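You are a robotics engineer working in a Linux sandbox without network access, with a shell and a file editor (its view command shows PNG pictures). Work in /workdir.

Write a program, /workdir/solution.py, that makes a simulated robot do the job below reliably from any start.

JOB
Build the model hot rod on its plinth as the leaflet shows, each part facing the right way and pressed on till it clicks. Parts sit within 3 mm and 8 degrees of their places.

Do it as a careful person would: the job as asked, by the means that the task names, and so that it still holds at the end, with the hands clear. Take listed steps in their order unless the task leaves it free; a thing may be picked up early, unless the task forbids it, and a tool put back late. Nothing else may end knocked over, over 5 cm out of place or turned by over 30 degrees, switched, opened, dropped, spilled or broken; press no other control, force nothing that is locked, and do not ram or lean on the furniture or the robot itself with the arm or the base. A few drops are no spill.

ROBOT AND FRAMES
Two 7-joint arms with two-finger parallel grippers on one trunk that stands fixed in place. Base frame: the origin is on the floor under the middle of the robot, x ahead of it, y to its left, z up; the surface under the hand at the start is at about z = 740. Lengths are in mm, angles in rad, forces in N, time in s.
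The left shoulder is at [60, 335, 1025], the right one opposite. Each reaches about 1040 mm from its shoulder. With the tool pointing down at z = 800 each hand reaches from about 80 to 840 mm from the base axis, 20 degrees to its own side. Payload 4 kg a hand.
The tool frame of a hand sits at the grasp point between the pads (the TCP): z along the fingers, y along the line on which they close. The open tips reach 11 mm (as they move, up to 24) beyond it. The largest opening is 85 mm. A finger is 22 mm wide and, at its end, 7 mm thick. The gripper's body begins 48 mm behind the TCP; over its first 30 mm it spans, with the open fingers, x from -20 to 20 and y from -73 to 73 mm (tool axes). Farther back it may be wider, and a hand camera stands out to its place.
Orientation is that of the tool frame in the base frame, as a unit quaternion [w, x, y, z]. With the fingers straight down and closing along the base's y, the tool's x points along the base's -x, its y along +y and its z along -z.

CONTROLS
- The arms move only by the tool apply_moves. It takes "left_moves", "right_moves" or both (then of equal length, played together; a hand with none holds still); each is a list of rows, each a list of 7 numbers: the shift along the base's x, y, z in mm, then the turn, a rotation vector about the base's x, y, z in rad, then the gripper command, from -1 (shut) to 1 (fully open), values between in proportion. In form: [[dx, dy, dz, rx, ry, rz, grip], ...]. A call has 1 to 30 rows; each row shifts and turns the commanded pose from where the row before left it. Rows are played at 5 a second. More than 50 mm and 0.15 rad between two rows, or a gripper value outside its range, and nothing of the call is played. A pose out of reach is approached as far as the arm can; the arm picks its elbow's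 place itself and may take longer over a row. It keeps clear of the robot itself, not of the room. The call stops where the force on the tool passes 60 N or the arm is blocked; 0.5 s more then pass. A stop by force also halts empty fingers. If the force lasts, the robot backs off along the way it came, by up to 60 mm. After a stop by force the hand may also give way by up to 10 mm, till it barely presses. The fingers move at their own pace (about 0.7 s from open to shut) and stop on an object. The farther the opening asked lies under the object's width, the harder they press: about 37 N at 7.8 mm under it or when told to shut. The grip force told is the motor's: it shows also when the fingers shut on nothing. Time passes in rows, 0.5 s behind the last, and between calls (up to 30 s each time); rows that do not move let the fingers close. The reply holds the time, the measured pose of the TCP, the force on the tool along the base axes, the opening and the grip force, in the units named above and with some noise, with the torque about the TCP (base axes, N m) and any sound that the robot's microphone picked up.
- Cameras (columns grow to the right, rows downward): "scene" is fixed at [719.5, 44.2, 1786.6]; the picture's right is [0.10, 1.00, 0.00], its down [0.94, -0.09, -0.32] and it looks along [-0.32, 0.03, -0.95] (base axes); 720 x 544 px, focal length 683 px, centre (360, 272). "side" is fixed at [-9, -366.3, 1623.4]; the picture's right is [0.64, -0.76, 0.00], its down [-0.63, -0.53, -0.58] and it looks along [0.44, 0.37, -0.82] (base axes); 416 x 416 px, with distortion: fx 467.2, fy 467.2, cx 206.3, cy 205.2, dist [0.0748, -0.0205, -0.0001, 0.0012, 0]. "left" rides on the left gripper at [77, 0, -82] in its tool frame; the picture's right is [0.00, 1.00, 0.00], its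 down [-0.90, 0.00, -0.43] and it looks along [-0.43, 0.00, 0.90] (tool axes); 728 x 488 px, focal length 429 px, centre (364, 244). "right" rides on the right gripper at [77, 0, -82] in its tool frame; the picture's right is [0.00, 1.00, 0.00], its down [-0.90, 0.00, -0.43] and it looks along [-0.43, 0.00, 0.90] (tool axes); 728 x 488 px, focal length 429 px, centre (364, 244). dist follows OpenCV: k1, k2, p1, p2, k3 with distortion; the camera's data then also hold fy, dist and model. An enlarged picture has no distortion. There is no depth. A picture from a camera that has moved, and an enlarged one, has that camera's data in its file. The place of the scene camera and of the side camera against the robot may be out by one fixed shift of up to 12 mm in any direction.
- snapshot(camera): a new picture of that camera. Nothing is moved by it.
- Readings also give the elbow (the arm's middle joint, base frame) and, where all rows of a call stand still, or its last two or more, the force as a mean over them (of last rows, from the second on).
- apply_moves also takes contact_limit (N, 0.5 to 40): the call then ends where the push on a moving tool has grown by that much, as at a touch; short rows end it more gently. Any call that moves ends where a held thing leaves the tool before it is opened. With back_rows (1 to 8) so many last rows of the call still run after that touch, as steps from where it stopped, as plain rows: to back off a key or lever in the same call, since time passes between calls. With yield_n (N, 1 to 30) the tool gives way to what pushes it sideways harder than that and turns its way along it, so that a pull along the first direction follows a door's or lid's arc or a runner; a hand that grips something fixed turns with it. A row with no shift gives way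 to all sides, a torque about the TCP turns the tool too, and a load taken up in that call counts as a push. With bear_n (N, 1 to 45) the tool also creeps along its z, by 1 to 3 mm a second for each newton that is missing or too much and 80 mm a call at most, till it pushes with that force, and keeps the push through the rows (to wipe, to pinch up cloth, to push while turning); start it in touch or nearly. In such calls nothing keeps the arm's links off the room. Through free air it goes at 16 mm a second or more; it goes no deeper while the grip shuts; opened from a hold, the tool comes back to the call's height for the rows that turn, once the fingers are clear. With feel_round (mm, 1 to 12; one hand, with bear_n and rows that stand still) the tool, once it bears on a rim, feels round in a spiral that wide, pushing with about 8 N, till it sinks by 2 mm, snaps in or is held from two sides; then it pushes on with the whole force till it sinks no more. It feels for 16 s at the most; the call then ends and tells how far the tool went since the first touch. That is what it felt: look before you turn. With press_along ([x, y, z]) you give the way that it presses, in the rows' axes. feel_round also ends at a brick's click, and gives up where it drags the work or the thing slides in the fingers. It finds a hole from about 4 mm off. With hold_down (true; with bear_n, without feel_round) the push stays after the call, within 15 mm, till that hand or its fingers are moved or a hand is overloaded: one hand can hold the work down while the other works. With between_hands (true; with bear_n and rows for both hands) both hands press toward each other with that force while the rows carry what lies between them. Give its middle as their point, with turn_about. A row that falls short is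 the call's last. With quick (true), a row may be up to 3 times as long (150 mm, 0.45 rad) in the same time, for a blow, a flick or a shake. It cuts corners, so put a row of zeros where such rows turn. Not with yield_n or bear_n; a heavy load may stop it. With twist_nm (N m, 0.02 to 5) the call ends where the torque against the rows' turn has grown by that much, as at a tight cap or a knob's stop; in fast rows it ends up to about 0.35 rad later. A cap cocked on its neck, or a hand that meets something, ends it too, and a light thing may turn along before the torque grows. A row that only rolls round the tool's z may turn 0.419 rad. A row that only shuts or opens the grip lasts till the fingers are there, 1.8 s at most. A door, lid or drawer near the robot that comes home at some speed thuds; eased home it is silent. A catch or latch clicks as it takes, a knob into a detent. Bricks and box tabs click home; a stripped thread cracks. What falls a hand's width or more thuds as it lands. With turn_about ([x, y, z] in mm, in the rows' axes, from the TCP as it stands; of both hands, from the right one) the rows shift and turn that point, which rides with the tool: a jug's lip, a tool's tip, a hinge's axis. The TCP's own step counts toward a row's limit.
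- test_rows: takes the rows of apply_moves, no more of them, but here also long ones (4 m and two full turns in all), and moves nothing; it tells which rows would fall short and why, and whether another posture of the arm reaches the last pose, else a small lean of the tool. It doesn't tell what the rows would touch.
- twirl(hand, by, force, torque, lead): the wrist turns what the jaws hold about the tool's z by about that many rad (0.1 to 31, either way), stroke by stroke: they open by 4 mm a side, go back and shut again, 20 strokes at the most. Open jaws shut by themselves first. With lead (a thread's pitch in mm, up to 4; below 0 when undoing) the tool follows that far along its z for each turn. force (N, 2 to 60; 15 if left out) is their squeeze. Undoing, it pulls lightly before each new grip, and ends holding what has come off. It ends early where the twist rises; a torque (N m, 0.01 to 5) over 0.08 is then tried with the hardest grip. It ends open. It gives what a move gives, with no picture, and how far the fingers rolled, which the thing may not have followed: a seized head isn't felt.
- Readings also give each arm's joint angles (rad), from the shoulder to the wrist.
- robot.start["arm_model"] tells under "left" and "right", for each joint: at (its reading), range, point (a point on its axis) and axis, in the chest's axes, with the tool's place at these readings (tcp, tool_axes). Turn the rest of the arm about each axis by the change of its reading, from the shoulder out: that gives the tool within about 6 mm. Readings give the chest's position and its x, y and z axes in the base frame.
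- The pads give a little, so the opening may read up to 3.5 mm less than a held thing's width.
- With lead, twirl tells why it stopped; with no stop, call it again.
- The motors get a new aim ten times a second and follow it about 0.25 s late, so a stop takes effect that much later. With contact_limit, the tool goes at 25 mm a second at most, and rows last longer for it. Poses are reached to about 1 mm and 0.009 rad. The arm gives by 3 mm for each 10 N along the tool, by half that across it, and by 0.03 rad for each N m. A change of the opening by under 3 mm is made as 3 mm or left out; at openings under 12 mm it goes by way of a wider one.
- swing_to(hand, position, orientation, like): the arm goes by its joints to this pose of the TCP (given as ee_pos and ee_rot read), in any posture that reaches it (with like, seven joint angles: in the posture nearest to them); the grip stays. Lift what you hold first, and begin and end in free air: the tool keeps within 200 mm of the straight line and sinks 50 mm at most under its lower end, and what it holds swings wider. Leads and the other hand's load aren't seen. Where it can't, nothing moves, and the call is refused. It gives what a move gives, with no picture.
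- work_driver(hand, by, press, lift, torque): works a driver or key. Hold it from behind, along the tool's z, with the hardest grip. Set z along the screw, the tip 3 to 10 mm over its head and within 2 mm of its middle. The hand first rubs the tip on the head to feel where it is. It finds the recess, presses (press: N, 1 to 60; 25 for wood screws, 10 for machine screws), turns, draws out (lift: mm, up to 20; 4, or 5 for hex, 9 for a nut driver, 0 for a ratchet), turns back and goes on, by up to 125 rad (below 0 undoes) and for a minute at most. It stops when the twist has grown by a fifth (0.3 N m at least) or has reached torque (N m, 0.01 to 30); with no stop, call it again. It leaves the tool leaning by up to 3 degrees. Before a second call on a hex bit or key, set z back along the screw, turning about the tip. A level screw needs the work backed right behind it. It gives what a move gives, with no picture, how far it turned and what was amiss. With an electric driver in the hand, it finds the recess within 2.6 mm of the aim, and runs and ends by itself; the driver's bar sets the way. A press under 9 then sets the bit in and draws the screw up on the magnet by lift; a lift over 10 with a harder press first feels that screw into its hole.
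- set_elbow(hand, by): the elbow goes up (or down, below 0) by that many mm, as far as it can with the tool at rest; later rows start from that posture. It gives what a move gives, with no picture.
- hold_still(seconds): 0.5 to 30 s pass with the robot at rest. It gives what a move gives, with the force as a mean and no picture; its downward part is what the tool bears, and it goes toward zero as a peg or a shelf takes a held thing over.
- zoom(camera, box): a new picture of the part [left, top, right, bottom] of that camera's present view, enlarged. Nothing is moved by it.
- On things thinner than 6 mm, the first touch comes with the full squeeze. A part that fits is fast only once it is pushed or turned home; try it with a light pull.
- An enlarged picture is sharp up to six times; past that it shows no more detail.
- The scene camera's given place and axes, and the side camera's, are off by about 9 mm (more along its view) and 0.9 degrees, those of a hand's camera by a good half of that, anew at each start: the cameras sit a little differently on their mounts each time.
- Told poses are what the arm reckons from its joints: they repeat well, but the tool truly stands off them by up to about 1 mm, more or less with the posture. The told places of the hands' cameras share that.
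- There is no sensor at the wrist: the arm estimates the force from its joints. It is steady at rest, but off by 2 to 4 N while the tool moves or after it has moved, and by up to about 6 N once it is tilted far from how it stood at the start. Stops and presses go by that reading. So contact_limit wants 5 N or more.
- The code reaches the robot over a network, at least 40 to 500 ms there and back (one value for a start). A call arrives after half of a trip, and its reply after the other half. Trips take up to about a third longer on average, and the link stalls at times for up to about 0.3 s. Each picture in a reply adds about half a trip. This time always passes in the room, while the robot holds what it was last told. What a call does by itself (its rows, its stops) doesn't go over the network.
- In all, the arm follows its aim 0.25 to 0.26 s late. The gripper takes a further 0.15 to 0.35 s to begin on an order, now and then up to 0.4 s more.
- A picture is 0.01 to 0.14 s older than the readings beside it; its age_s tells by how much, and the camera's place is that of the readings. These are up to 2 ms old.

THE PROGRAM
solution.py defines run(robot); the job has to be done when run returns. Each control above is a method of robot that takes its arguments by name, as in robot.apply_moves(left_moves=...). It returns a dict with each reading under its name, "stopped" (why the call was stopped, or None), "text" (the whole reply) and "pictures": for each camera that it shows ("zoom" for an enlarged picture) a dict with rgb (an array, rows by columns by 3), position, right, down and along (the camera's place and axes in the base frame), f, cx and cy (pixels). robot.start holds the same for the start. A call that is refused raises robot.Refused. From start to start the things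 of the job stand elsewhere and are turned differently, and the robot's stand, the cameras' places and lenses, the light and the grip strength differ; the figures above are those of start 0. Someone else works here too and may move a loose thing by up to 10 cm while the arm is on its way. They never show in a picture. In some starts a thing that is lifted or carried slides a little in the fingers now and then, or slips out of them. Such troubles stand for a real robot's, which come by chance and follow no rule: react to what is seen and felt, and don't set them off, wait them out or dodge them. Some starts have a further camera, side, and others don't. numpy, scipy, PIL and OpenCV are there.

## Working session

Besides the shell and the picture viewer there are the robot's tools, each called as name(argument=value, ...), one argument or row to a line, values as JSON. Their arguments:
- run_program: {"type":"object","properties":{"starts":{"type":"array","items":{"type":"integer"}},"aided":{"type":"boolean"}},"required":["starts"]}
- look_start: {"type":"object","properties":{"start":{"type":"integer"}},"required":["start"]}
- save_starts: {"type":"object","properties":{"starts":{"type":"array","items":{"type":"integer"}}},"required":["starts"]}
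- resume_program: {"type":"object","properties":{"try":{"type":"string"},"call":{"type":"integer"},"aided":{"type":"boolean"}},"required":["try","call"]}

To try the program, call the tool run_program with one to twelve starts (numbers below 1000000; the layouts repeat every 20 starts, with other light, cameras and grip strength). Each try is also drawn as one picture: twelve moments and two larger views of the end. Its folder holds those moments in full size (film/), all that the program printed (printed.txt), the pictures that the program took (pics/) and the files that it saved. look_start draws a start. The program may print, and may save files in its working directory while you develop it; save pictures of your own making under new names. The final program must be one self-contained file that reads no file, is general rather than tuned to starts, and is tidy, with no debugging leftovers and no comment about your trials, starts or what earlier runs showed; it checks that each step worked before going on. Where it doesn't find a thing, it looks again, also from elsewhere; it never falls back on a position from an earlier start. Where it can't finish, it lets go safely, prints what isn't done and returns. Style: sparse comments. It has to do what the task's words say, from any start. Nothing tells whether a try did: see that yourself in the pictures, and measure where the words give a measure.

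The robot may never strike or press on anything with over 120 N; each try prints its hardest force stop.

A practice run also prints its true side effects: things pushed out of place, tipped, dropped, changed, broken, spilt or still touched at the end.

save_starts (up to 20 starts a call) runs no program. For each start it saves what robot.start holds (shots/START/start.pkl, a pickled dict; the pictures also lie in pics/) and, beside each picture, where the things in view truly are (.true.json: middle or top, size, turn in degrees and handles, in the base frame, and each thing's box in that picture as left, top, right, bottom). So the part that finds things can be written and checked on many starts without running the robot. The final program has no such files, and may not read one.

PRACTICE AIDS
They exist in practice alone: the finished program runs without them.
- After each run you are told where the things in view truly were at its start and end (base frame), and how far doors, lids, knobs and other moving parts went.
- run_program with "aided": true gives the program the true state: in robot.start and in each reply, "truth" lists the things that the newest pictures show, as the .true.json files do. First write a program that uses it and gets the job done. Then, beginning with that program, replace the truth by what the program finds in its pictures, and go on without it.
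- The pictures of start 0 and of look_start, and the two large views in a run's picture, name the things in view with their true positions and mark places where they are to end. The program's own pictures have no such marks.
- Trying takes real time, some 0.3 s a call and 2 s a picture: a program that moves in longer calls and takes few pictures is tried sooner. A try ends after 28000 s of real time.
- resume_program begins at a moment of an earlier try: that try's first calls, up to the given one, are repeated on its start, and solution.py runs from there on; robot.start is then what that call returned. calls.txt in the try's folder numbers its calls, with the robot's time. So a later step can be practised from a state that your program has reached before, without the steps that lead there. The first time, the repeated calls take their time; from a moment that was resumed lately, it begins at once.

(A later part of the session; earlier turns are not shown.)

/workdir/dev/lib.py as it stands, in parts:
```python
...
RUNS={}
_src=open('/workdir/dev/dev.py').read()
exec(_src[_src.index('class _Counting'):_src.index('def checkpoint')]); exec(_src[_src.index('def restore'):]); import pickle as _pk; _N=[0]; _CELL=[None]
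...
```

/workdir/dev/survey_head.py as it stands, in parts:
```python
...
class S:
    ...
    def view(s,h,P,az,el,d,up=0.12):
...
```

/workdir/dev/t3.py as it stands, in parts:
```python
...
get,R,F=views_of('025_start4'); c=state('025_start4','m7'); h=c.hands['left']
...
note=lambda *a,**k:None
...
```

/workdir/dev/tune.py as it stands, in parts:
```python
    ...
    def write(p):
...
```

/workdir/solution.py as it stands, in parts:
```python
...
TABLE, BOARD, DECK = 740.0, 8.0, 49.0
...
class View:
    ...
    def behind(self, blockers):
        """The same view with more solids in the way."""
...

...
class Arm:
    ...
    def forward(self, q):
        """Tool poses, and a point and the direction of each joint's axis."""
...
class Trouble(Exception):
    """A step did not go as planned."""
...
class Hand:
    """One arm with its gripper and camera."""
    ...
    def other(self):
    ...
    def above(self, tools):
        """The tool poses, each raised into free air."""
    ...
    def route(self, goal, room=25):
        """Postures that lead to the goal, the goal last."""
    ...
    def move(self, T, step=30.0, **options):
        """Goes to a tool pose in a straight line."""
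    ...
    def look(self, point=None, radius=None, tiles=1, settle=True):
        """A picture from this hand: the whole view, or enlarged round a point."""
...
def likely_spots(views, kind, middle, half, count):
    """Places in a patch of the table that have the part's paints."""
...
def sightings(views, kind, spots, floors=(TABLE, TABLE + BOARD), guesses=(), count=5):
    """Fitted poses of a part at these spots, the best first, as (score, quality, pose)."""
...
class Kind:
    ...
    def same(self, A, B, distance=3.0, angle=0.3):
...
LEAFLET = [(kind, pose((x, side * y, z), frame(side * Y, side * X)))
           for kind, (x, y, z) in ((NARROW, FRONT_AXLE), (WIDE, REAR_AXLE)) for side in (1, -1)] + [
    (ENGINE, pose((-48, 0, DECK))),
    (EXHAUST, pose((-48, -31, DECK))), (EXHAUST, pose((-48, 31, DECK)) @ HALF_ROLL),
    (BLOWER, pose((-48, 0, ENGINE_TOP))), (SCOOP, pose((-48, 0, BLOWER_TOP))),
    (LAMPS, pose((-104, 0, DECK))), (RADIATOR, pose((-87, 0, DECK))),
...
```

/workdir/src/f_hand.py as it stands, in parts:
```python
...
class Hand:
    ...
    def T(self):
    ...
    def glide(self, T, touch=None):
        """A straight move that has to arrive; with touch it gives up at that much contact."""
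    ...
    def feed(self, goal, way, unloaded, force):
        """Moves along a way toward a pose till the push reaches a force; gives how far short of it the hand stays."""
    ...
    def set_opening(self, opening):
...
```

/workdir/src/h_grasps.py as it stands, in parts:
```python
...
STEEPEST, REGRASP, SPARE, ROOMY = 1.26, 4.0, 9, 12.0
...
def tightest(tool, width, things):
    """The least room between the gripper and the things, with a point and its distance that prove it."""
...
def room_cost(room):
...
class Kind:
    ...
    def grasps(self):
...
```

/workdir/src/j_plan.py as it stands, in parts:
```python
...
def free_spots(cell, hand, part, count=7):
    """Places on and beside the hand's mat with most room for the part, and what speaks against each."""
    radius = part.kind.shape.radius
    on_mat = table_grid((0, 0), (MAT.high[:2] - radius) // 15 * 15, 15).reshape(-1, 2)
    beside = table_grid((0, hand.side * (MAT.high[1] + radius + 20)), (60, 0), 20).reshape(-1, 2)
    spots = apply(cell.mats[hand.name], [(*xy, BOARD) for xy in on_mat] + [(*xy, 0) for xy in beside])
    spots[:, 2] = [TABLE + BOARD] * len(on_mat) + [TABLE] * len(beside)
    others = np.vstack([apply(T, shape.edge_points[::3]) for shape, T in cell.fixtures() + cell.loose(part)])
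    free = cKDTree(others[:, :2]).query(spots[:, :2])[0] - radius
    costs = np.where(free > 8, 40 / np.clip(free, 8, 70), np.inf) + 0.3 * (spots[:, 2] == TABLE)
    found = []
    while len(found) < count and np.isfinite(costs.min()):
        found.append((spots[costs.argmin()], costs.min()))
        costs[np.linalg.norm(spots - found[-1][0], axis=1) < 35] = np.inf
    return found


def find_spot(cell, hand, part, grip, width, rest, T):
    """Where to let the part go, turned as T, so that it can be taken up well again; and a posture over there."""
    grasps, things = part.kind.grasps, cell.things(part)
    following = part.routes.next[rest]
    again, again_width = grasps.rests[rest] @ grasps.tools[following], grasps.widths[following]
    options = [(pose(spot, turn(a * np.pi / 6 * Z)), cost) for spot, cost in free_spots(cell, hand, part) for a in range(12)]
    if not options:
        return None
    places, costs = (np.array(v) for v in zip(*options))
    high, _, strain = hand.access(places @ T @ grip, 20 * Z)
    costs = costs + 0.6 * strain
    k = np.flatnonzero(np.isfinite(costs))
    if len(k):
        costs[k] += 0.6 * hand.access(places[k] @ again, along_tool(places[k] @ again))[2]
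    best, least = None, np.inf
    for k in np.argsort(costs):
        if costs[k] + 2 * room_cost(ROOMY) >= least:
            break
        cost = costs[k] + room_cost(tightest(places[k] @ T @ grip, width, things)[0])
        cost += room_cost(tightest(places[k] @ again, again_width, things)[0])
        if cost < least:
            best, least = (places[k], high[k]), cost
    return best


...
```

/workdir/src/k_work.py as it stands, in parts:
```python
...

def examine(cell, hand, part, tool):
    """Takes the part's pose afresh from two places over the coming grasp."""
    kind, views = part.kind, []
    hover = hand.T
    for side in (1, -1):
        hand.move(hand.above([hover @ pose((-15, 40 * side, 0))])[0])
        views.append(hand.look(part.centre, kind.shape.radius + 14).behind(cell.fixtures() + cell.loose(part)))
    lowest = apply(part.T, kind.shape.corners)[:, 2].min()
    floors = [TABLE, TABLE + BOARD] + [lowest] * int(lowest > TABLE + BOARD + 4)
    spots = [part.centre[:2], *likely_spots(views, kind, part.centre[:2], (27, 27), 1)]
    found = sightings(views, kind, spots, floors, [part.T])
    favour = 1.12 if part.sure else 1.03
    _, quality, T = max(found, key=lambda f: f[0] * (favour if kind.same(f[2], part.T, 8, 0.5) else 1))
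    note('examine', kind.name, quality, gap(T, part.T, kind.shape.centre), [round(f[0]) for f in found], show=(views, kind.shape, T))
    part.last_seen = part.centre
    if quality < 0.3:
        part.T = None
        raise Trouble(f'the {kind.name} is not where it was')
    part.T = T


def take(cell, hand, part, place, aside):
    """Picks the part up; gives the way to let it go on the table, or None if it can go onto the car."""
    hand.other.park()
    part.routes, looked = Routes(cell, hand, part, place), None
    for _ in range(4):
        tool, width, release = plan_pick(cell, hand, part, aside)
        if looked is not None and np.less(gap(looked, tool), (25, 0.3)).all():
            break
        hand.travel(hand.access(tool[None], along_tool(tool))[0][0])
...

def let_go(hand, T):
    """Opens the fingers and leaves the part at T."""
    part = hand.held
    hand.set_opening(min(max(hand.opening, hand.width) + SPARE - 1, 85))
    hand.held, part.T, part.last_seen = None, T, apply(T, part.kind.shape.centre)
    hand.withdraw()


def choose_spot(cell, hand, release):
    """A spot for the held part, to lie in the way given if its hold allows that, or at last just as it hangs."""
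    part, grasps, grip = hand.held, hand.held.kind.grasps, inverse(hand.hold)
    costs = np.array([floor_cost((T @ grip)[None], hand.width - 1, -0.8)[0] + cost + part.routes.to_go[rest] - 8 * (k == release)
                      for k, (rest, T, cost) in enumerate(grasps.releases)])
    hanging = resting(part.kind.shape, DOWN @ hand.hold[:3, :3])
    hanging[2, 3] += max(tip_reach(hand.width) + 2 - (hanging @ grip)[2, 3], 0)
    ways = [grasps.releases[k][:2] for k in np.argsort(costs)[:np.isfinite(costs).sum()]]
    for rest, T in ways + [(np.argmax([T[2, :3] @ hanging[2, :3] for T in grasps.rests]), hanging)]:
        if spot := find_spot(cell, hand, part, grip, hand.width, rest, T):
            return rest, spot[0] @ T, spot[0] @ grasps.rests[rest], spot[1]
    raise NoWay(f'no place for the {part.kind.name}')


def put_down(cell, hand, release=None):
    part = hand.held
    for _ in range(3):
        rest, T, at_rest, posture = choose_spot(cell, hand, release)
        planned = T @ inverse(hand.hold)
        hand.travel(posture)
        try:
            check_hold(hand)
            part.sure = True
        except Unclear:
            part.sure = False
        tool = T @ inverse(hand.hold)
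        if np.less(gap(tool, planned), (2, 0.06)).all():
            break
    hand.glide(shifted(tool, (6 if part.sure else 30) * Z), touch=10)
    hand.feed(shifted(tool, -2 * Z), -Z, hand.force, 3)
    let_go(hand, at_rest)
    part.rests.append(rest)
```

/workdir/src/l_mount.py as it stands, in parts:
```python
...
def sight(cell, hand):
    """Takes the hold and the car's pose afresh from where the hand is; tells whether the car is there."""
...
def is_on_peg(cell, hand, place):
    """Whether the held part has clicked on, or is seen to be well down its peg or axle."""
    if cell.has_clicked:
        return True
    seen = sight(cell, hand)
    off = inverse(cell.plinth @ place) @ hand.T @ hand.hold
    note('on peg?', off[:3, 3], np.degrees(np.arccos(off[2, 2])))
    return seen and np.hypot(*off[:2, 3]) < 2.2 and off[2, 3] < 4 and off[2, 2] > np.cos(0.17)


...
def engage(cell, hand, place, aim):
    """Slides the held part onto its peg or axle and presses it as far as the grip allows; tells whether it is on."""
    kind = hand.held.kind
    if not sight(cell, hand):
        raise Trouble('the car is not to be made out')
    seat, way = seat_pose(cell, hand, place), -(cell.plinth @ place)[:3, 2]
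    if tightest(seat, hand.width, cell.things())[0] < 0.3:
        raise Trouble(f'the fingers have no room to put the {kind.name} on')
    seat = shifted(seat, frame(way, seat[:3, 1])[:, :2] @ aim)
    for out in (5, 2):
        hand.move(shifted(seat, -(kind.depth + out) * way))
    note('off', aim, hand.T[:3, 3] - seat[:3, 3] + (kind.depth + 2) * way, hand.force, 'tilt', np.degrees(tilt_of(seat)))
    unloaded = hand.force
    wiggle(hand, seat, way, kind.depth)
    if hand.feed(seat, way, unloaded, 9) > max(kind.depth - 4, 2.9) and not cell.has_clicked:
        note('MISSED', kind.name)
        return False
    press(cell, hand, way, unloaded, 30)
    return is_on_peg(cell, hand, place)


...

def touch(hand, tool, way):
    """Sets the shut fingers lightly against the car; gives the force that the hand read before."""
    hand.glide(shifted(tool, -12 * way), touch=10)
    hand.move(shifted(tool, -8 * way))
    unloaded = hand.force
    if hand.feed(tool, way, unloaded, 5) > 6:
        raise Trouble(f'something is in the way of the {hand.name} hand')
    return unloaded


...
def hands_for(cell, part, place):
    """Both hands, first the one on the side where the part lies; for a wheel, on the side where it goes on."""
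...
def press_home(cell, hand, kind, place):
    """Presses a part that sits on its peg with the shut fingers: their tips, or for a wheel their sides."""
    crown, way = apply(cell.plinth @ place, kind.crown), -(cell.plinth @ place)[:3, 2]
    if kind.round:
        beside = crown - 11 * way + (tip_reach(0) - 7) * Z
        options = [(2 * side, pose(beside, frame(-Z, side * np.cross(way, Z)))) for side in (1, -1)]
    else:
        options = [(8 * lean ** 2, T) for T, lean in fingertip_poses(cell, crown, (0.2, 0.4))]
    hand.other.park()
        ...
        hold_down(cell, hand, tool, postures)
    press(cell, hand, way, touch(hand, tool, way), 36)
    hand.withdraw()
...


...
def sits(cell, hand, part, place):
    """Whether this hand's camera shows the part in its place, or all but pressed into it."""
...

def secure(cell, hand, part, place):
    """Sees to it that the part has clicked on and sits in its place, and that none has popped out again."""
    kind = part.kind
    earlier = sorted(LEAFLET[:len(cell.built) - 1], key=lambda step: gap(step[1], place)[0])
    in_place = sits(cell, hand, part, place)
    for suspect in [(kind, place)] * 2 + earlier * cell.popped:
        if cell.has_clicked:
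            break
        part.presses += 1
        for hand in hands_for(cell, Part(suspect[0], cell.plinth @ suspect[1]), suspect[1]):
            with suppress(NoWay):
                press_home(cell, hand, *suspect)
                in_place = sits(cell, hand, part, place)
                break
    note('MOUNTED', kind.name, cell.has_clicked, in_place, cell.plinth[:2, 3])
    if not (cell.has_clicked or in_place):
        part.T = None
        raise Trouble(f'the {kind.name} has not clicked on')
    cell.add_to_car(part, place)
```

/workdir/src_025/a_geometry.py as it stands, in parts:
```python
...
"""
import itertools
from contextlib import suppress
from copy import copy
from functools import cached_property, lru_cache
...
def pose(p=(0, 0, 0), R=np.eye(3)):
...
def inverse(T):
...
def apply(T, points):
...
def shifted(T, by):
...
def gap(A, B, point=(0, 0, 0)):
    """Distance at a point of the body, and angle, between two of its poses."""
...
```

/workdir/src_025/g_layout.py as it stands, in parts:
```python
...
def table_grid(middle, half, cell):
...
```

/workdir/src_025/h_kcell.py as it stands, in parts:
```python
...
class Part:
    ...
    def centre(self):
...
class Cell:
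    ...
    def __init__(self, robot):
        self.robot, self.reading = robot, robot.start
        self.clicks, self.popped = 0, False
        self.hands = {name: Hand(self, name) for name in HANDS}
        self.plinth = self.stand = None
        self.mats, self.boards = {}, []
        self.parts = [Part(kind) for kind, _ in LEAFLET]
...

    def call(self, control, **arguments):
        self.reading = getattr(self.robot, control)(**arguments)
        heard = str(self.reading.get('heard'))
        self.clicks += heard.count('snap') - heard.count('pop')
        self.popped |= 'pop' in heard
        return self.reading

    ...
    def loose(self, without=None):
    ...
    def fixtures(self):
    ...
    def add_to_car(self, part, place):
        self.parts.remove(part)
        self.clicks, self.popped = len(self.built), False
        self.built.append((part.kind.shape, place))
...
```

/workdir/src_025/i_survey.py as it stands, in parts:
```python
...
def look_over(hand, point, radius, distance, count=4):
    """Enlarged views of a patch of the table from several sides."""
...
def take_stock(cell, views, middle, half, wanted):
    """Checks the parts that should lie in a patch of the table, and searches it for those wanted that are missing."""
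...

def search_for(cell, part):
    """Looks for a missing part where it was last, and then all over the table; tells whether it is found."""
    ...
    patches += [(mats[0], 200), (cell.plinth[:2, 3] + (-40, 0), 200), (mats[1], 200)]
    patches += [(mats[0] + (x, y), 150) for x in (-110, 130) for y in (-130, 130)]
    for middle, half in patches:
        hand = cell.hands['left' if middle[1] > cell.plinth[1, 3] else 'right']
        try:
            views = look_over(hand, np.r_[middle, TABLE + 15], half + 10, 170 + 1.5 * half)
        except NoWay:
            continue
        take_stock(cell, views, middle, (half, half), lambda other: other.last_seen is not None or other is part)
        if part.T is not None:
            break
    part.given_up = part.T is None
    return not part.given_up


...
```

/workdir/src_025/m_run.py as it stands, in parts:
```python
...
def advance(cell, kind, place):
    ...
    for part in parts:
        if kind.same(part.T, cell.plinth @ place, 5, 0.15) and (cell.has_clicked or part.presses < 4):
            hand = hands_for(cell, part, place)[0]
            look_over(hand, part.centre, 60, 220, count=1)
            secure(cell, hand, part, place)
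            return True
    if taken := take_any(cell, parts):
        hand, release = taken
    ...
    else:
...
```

```bash
cd /workdir; python3 - <<'E'
def sub(f,a,b,n=1):
    s=open('src/'+f).read(); assert s.count(a)>=1,(f,a); open('src/'+f,'w').write(s.replace(a,b) if n==0 else s.replace(a,b,n))
# wide release when the part is to tip onto its base
sub('k_work.py','''def let_go(hand, T):
    """Opens the fingers and leaves the part at T."""
    part = hand.held
    hand.set_opening(min(max(hand.opening, hand.width) + SPARE - 1, 85))
''','''def let_go(hand, T, width=0.0):
    """Opens the fingers, clear of a thing of that width, and leaves the part at T."""
    part = hand.held
    hand.set_opening(max(hand.opening, hand.width, width) + SPARE - 1)
''')
sub('j_plan.py','''def find_spot(''','''def release_width(part, grip, width, rest, T):
    """The width that the fingers have to clear: the whole part's, if it is to tip over from T into its rest."""
    tips = gap(T, part.kind.grasps.rests[rest])[1] > 0.1
    return min(2 * abs(apply(inverse(grip), part.kind.shape.corners)[:, 1]).max(), 76) if tips else width


def find_spot(''')
sub('j_plan.py','''        cost = costs[k] + room_cost(tightest(places[k] @ T @ grip, width, things)[0])
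''','''        cost = costs[k] + room_cost(min(tightest(places[k] @ T @ grip, w, things)[0] for w in widths))
''')
sub('j_plan.py','''    best, least = None, np.inf
''','''    best, least, widths = None, np.inf, {width, release_width(part, grip, width, rest, T)}
''')
sub('k_work.py','''            return rest, spot[0] @ T, spot[0] @ grasps.rests[rest], spot[1]
''','''            return rest, T, *spot
''')
sub('k_work.py','''        rest, T, at_rest, posture = choose_spot(cell, hand, release)
        planned = T @ inverse(hand.hold)
''','''        rest, T, spot, posture = choose_spot(cell, hand, release)
        planned = spot @ T @ inverse(hand.hold)
''')
sub('k_work.py','''        tool = T @ inverse(hand.hold)
''','''        tool = spot @ T @ inverse(hand.hold)
''')
sub('k_work.py','''    hand.glide(shifted(tool, (6 if part.sure else 30) * Z), touch=10)
    hand.feed(shifted(tool, -2 * Z), -Z, hand.force, 3)
    let_go(hand, at_rest)
''','''    cell.bumps.append(spot[:3, 3])
    hand.glide(shifted(tool, (6 if part.sure else 30) * Z), touch=10)
    cell.bumps.pop()
    hand.feed(shifted(tool, -2 * Z), -Z, hand.force, 3)
    let_go(hand, spot @ part.kind.grasps.rests[rest], release_width(part, inverse(hand.hold), hand.width, rest, T))
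''')
sub('h_kcell.py',"self.mats, self.boards = {}, []","self.mats, self.boards, self.bumps = {}, [], []")
sub('j_plan.py',"in cell.fixtures() + cell.loose(part)])\n    free","in cell.fixtures() + cell.loose(part)] + cell.bumps)\n    free")
# search everywhere
sub('i_survey.py','''    patches += [(mats[0] + (x, y), 150) for x in (-110, 130) for y in (-130, 130)]
''','''    patches += sorted(((xy, 150) for xy in table_grid((520, 0), (260, 520), 260).reshape(-1, 2)),
                      key=lambda patch: np.linalg.norm(patch[0] - patches[0][0]))
''')
E
grep -n "def table_grid" -A6 src/*.py; cat src/g_search.py | sed -n 60,183p
```

```text
src/g_layout.py:5:def table_grid(middle, half, cell):
src/g_layout.py-6-    spans = [m + np.arange(-h, h + cell, cell) for m, h in zip(middle, half)]
src/g_layout.py-7-    return np.stack(np.meshgrid(*spans, indexing='ij'), -1)
src/g_layout.py-8-
src/g_layout.py-9-
src/g_layout.py-10-def on_grid(view, image, grid, z):
src/g_layout.py-11-    return sample(image, view.project(np.dstack([grid, np.full(grid.shape[:2], z)]))[0])
            self.weights.append(np.r_[[lengths[-1] / self.EDGES] * self.EDGES,
                                      [COLOUR_WEIGHT * areas[-1] / self.SPOTS] * self.SPOTS])
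        self.points = np.float32(np.hstack([shape.edge_points[edges], shape.spots[spots]]) - shape.centre)
        self.tangents, self.weights = np.float32(shape.tangents[edges]), np.float32(self.weights)
        self.paints, layers = np.unique(shape.spot_paints[spots].astype(str), return_inverse=True)
        self.layers = layers.reshape(len(SIGHTS), -1) + len(BEARINGS)

    def evidence(self, view, uv, pixels, reach):
        """Layers of the picture round uv, in cells: edges by their bearing, then the paints."""
        steps = (np.arange(4 * reach + 2) - 2 * reach - 0.5) * pixels / 2
        at = uv + np.stack(np.meshgrid(steps, steps), -1)
        level = int(np.clip(np.log2(pixels / 1.7), 0, 3))
        field = sample(view.edge_field(level), at / 2 ** level)
        size = np.linalg.norm(field, axis=2, keepdims=True) + 1e-9
        agree = np.maximum(-field @ np.float32([np.cos(2 * BEARINGS), np.sin(2 * BEARINGS)]) / size, 0)
        edges = cv2.dilate(saturate(np.sqrt(size)) * agree ** 2, np.ones((3, 3)))
        edges -= 0.2 + 0.4 * cv2.blur(edges.mean(2), (7, 7))[..., None]
        colours = view.colours(at)
        layers = np.dstack([edges] + [paint_evidence(colours, paint) for paint in self.paints])
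        layers *= sample(view.free, at)[..., None] / 255
        return layers.reshape(2 * reach + 1, 2, 2 * reach + 1, 2, -1).mean((1, 3)).transpose(2, 0, 1)

    def scores(self, view, place, turns, heights, moves, cell):
        """The evidence in one view for each turn of the shape, at each move from the place."""
        uv, depth = view.project(place)
        pixels = cell * view.f / depth
        to_cells = (view.project(place + np.eye(3))[0] - uv) / pixels
        sight = (unit(view.eye - place) @ turns @ SIGHTS.T).argmax(1)
        carry = np.float32(turns.transpose(0, 2, 1) @ to_cells)
        cells = np.rint(self.points[sight] @ carry + np.float32(heights[:, None, None] * to_cells[2])).astype(int)
        along = self.tangents[sight] @ carry
        bearing = np.rint(np.arctan2(along[..., 1], along[..., 0]) / BEARINGS[1]).astype(int) % len(BEARINGS)
        shifts, which = np.unique(np.rint(moves @ to_cells).astype(int), axis=0, return_inverse=True)
        reach = abs(cells).max() + abs(shifts).max()
        width = 2 * reach + 1
        index = (np.hstack([bearing, self.layers[sight]]) * width + cells[..., 1] + reach) * width + cells[..., 0] + reach
        used = np.zeros((len(BEARINGS) + len(self.paints)) * width ** 2, bool)
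        used[index] = True
        table = np.float32(self.evidence(view, uv, pixels, reach)).ravel()[np.flatnonzero(used)[:, None] + shifts @ [1, width]]
        rows = np.arange(len(turns) + 1) * index.shape[1]
        matrix = csr_matrix((self.weights[sight].ravel(), (np.cumsum(used) - 1)[index].ravel(), rows),
                            (len(turns), len(table)))
        return (matrix @ table)[:, which.ravel()]

    def search(self, views, xy, turns, floors, count):
        """The likeliest distinct poses near a spot of the table, each with its score."""
        shape = self.shape
        cell = shape.radius / 11
        corners = shape.outermost - shape.centre
        heights = -(turns[:, 2] @ corners.T).min(1) - 10
        place = np.r_[xy, TABLE + 10]
        moves = np.array([(i * cell, j * cell, floor - TABLE) for i in range(-8, 9) for j in range(-8, 9)
                          for floor in floors if i * i + j * j <= 68])
        total = np.zeros((len(turns), len(moves)), np.float32)
        for view in views:
            total += self.scores(view, place, turns, heights, moves, cell) / len(views)
            keep = np.argsort(-total.max(1))[:max(len(turns) // 4, 400)]
            total, turns, heights = total[keep], turns[keep], heights[keep]
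        found = []
        for scores, R, height in zip(total, turns, heights):
            if all(np.trace(T[:3, :3].T @ R) < 1 + 2 * np.cos(0.4) for _, T in found):
                found.append((scores.max(), pose(place + moves[scores.argmax()] + height * Z - R @ shape.centre, R)))
                if len(found) == count:
                    break
        return found


def judge(views, shape, T):
    """How much of the pictures a pose accounts for, and how well it does so (about 0.3 to 1 if right)."""
    (edges, length), (paints, area) = edge_support(views, shape, T), paint_support(views, shape, T)
    score = (edges - 0.2) * length + COLOUR_WEIGHT * paints * area
    return score / len(views), score / (0.5 * length + 0.7 * COLOUR_WEIGHT * area + 40)


def likely_spots(views, kind, middle, half, count):
    """Places in a patch of the table that have the part's paints."""
    grid, shape = table_grid(middle, half, 3.0), kind.shape
    paints, shares = np.unique(shape.spot_paints.astype(str), return_counts=True)
    total = seen = 0
    for view in views:
        uv = view.project(np.dstack([grid, np.full(grid.shape[:2], TABLE + 18)]))[0]
        colours, free = view.colours(uv), sample(view.free, uv) / 255
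        total = total + free * np.max([np.minimum(3 * share / shares.sum(), 1) * paint_evidence(colours, paint).clip(0)
                                       for paint, share in zip(paints, shares)], 0)
        seen = seen + free
    response = cv2.GaussianBlur(total / (seen + 1), (0, 0), min(shape.radius / 8, 4))
    spots = []
    while len(spots) < count and response.max() > 0.02:
        spots.append(grid[np.unravel_index(response.argmax(), response.shape)])
        response[np.linalg.norm(grid - spots[-1], axis=2) < 0.8 * shape.radius] = 0
    return spots


def sightings(views, kind, spots, floors=(TABLE, TABLE + BOARD), guesses=(), count=5):
    """Fitted poses of a part at these spots, the best first, as (score, quality, pose)."""
    rough = []
    for xy in spots:
        seeing = [view for view in views if view.shows(np.r_[xy, TABLE + 20][None], 15)[0]] or views
        rough += kind.templates.search(seeing, xy, kind.turns, floors, count)
    rough.sort(key=lambda pair: -pair[0])
    fitted = [fit(views, kind.shape, T) for T in [*guesses, *(T for _, T in rough[:count])]]
    found, tried = [(*judge(views, kind.shape, T), T) for T in fitted], []
    for T in [*guesses, *fitted]:
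        lying = laid_down(kind, T, floors)
        if gap(lying, T)[1] < 0.5 and not any(kind.same(lying, other, 1.0, 0.04) for other in tried):
            tried.append(lying)
            T = fit(views, kind.shape, lying, stiffness=LYING)
            score, quality = judge(views, kind.shape, T)
            found.append((1.12 * score, quality, T))
    return sorted(found, key=lambda found: -found[0])


def search_patch(views, kinds, middle, half, floors=(TABLE, TABLE + BOARD)):
    """Finds one part for each entry of kinds, as far as they show; gives (kind, pose) pairs."""
    found, missing = [], sorted(kinds, key=EASIEST_FIRST.index)
    for count, least in ((3, 0.4), (5, 0.3), (8, 0.22)):
        for kind in list(missing):
            spots = likely_spots(views, kind, middle, half, count)
            for _, quality, T in sightings(views, kind, spots, floors)[:1]:
                if quality > least:
                    found.append((kind, T))
                    missing.remove(kind)
                    views = [view.behind([(kind.shape, T)]) for view in views]
    return found
```

View /workdir/start0/pics/000_scene.png

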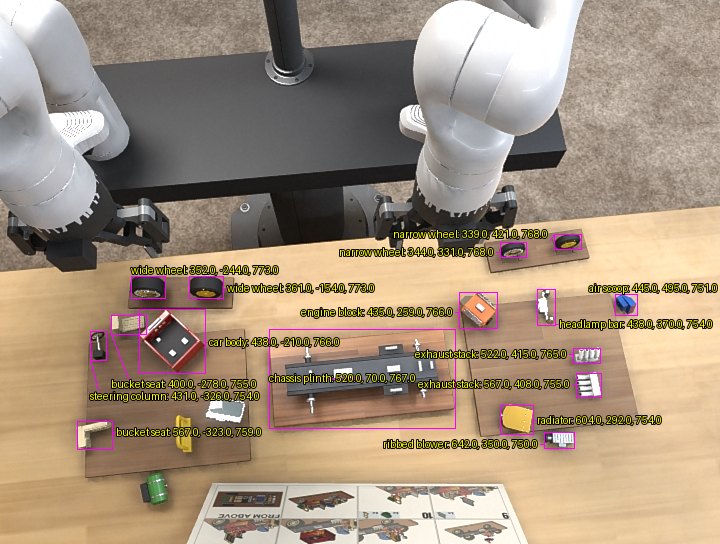

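```bash
cd /workdir; python3 - <<'E'
def sub(f,a,b,n=1):
    s=open('src/'+f).read(); assert s.count(a)>=1,(f,a); open('src/'+f,'w').write(s.replace(a,b) if n==0 else s.replace(a,b,n))
sub('i_survey.py',"table_grid((520, 0), (260, 520), 260)","table_grid(cell.plinth[:2, 3] + (170, 0), (260, 650), 260)")
sub('i_survey.py','''def search_for(cell, part):''','''def recognise(cell, views, part):
    """Takes the part's pose afresh from close pictures; tells whether it is there."""
    kind, views = part.kind, [view.behind(cell.fixtures() + cell.loose(part)) for view in views]
    lowest = apply(part.T, kind.shape.corners)[:, 2].min()
    floors = [TABLE, TABLE + BOARD] + [lowest] * int(lowest > TABLE + BOARD + 4)
    spots = [part.centre[:2], *likely_spots(views, kind, part.centre[:2], (27, 27), 1)]
    found = sightings(views, kind, spots, floors, [part.T])
    favour = 1.12 if part.sure else 1.03
    _, quality, T = max(found, key=lambda f: f[0] * (favour if kind.same(f[2], part.T, 8, 0.5) else 1))
    note('examine', kind.name, quality, gap(T, part.T, kind.shape.centre), [round(f[0]) for f in found], show=(views, kind.shape, T))
    part.last_seen, part.T = part.centre, T if quality > 0.3 else None
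    return quality > 0.3


def search_for(cell, part):''')
sub('i_survey.py','''        try:
            views = look_over(hand, np.r_[middle, TABLE + 15], half + 10, 170 + 1.5 * half)
        except NoWay:
            continue
        take_stock(cell, views, middle, (half, half), lambda other: other.last_seen is not None or other is part)
        if part.T is not None:
            break
''','''        with suppress(NoWay):
            views = look_over(hand, np.r_[middle, TABLE + 15], half + 10, 170 + 1.5 * half)
            take_stock(cell, views, middle, (half, half), lambda other: other.last_seen is not None or other is part)
            if part.T is not None:
                recognise(cell, look_over(hand, part.centre, part.kind.shape.radius + 20, 250, count=2), part)
        if part.T is not None:
            break
''')
s=open('src/k_work.py').read()
a=s.index('def examine'); b=s.index('def take(')
s=s[:a]+'''def examine(cell, hand, part):
    """Looks at the part from two places over the coming grasp."""
    hover, views = hand.T, []
    for side in (1, -1):
        hand.move(hand.above([hover @ pose((-15, 40 * side, 0))])[0])
        views.append(hand.look(part.centre, part.kind.shape.radius + 14))
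    if not recognise(cell, views, part):
        raise Trouble(f'the {part.kind.name} is not where it was')


'''+s[b:]
open('src/k_work.py','w').write(s.replace("examine(cell, hand, part, tool)","examine(cell, hand, part)"))

sub('h_kcell.py',"self.clicks, self.popped = 0, False","self.clicks, self.sounds = 0, []")
sub('h_kcell.py','''        heard = str(self.reading.get('heard'))
        self.clicks += heard.count('snap') - heard.count('pop')
        self.popped |= 'pop' in heard
''','''        heard = re.findall('snap|pop', str(self.reading.get('heard')))
        self.clicks += heard.count('snap') - heard.count('pop')
        self.sounds += heard
''')
sub('h_kcell.py',"self.clicks, self.popped = len(self.built), False","self.clicks, self.sounds = len(self.built), []")
sub('a_geometry.py',"import itertools\n","import itertools\nimport re\n")

sub('l_mount.py','''    """Whether the held part has clicked on, or is seen to be well down its peg or axle."""
    if cell.has_clicked:
        return True
    seen = sight(cell, hand)
''','''    """Whether the held part is seen to be well down its peg or axle."""
    try:
        seen = sight(cell, hand)
    except Unclear:
        return False
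''')
sub('l_mount.py',"    unloaded = hand.force\n    wiggle","    unloaded, clicks = hand.force, cell.clicks\n    wiggle")
sub('l_mount.py',"2.9) and not cell.has_clicked:","2.9) and cell.clicks <= clicks:")
sub('l_mount.py',"    return is_on_peg(cell, hand, place)","    return cell.clicks > clicks or is_on_peg(cell, hand, place)")
sub('l_mount.py','''def touch(hand, tool, way):''','''def touch(hand, tool, way, slack=5.0):''')
sub('l_mount.py','''-12 * way), touch=10)
    hand.move(shifted(tool, -8 * way))''','''-(slack + 7) * way), touch=10)
    hand.move(shifted(tool, -(slack + 3) * way))''')
sub('l_mount.py',"touch(hand, tool, way), 36)","touch(hand, tool, way, kind.depth), 36)")
sub('l_mount.py','''    earlier = sorted(LEAFLET[:len(cell.built) - 1], key=lambda step: gap(step[1], place)[0])
    in_place = sits(cell, hand, part, place)
    for suspect in [(kind, place)] * 2 + earlier * cell.popped:
        if cell.has_clicked:
            break
        part.presses += 1
''','''    earlier = sorted(LEAFLET[:len(cell.built) - 1], key=lambda step: gap(step[1], place)[0]) * ('pop' in cell.sounds)
    own, in_place = [(kind, place)] * 2, sits(cell, hand, part, place)
    for suspect in earlier + own if cell.sounds[-1:] == ['snap'] else own + earlier:
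        if cell.has_clicked:
            break
        part.presses += 1
''')
sub('m_run.py','''        if kind.same(part.T, cell.plinth @ place, 5, 0.15) and (cell.has_clicked or part.presses < 4):
            hand = hands_for(cell, part, place)[0]
            look_over(hand, part.centre, 60, 220, count=1)
            secure(cell, hand, part, place)
            return True
''','''        if rides_peg(cell, part, place):
            hand = hands_for(cell, part, place)[0]
            look_over(hand, part.centre, 60, 220, count=1)
            secure(cell, hand, part, place, last_try=part.presses > 3)
            return True
''')
sub('l_mount.py','''def secure(cell, hand, part, place):''','''def rides_peg(cell, part, place):
    """Whether a loose part has its socket over the peg or axle of this place."""
    out = (inverse(cell.plinth @ place) @ part.T)[2, 3]
    return out < part.kind.depth - 1 and part.kind.same(part.T, cell.plinth @ place @ pose(out * Z), 4, 0.2)


def secure(cell, hand, part, place, last_try=False):''')
sub('l_mount.py',"if not (cell.has_clicked or in_place):","if not (cell.has_clicked or in_place or last_try):")
s=open('dev/dev.py').read()
s+='''
_travel=Hand.travel
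def _tr(self,goal):
    if self.held:
        q=self.q; P=[]
        for g in self.route(goal): P.append(self.arm.forward(np.linspace(q,g,9))[0][:,:3,3]); q=g
        P=np.vstack(P); note('carry',len(P)//9,(P.min(0)-self.cell.plinth[:3,3]).round(),(P.max(0)-self.cell.plinth[:3,3]).round())
    _travel(self,goal)
Hand.travel=_tr
'''
open('dev/dev.py','w').write(s)
E
sed -i 's/^exec(_src\[_src.index(.class _Counting.).*$/exec(_src[_src.index("class _Counting"):_src.index("def checkpoint")]); exec(_src[_src.index("def restore"):_src.index("_travel=")]); import pickle as _pk; _N=[0]; _CELL=[None]/' dev/lib.py; ./mk.sh dev/xr.py; python3 -m pyflakes solution.py 2>/dev/null | head; python3 dev/t3.py | head -4
```

```text
plan blower left 6.62 up [0.05 0.16 0.99] tilt 9.71 w 19.8 room 12.0 None
[ 0.42  0.66 -0.69  1.57  0.45  1.07  1.73] [[ 0.03  0.4  -0.33  2.11  0.31  0.5  -2.21]] [446.3 219.  780.5][117.79 124.66   7.48]
[[ 0.36  0.69 -0.76  1.47  0.5   1.17  0.2 ]] [0.65] [414.8 -28.5 850.4][-137.9   115.48   -0.29] [ 300.3 -449.4 1029.9]
[ 0.03  0.4  -0.33  2.11  0.31  0.5  -2.21] [440. 220. 860.] [ 0.16 -0.04 -0.99] [-0.05  1.   -0.05] [ 222.  331. 1413.] [ 389.  232. 1165.]
```

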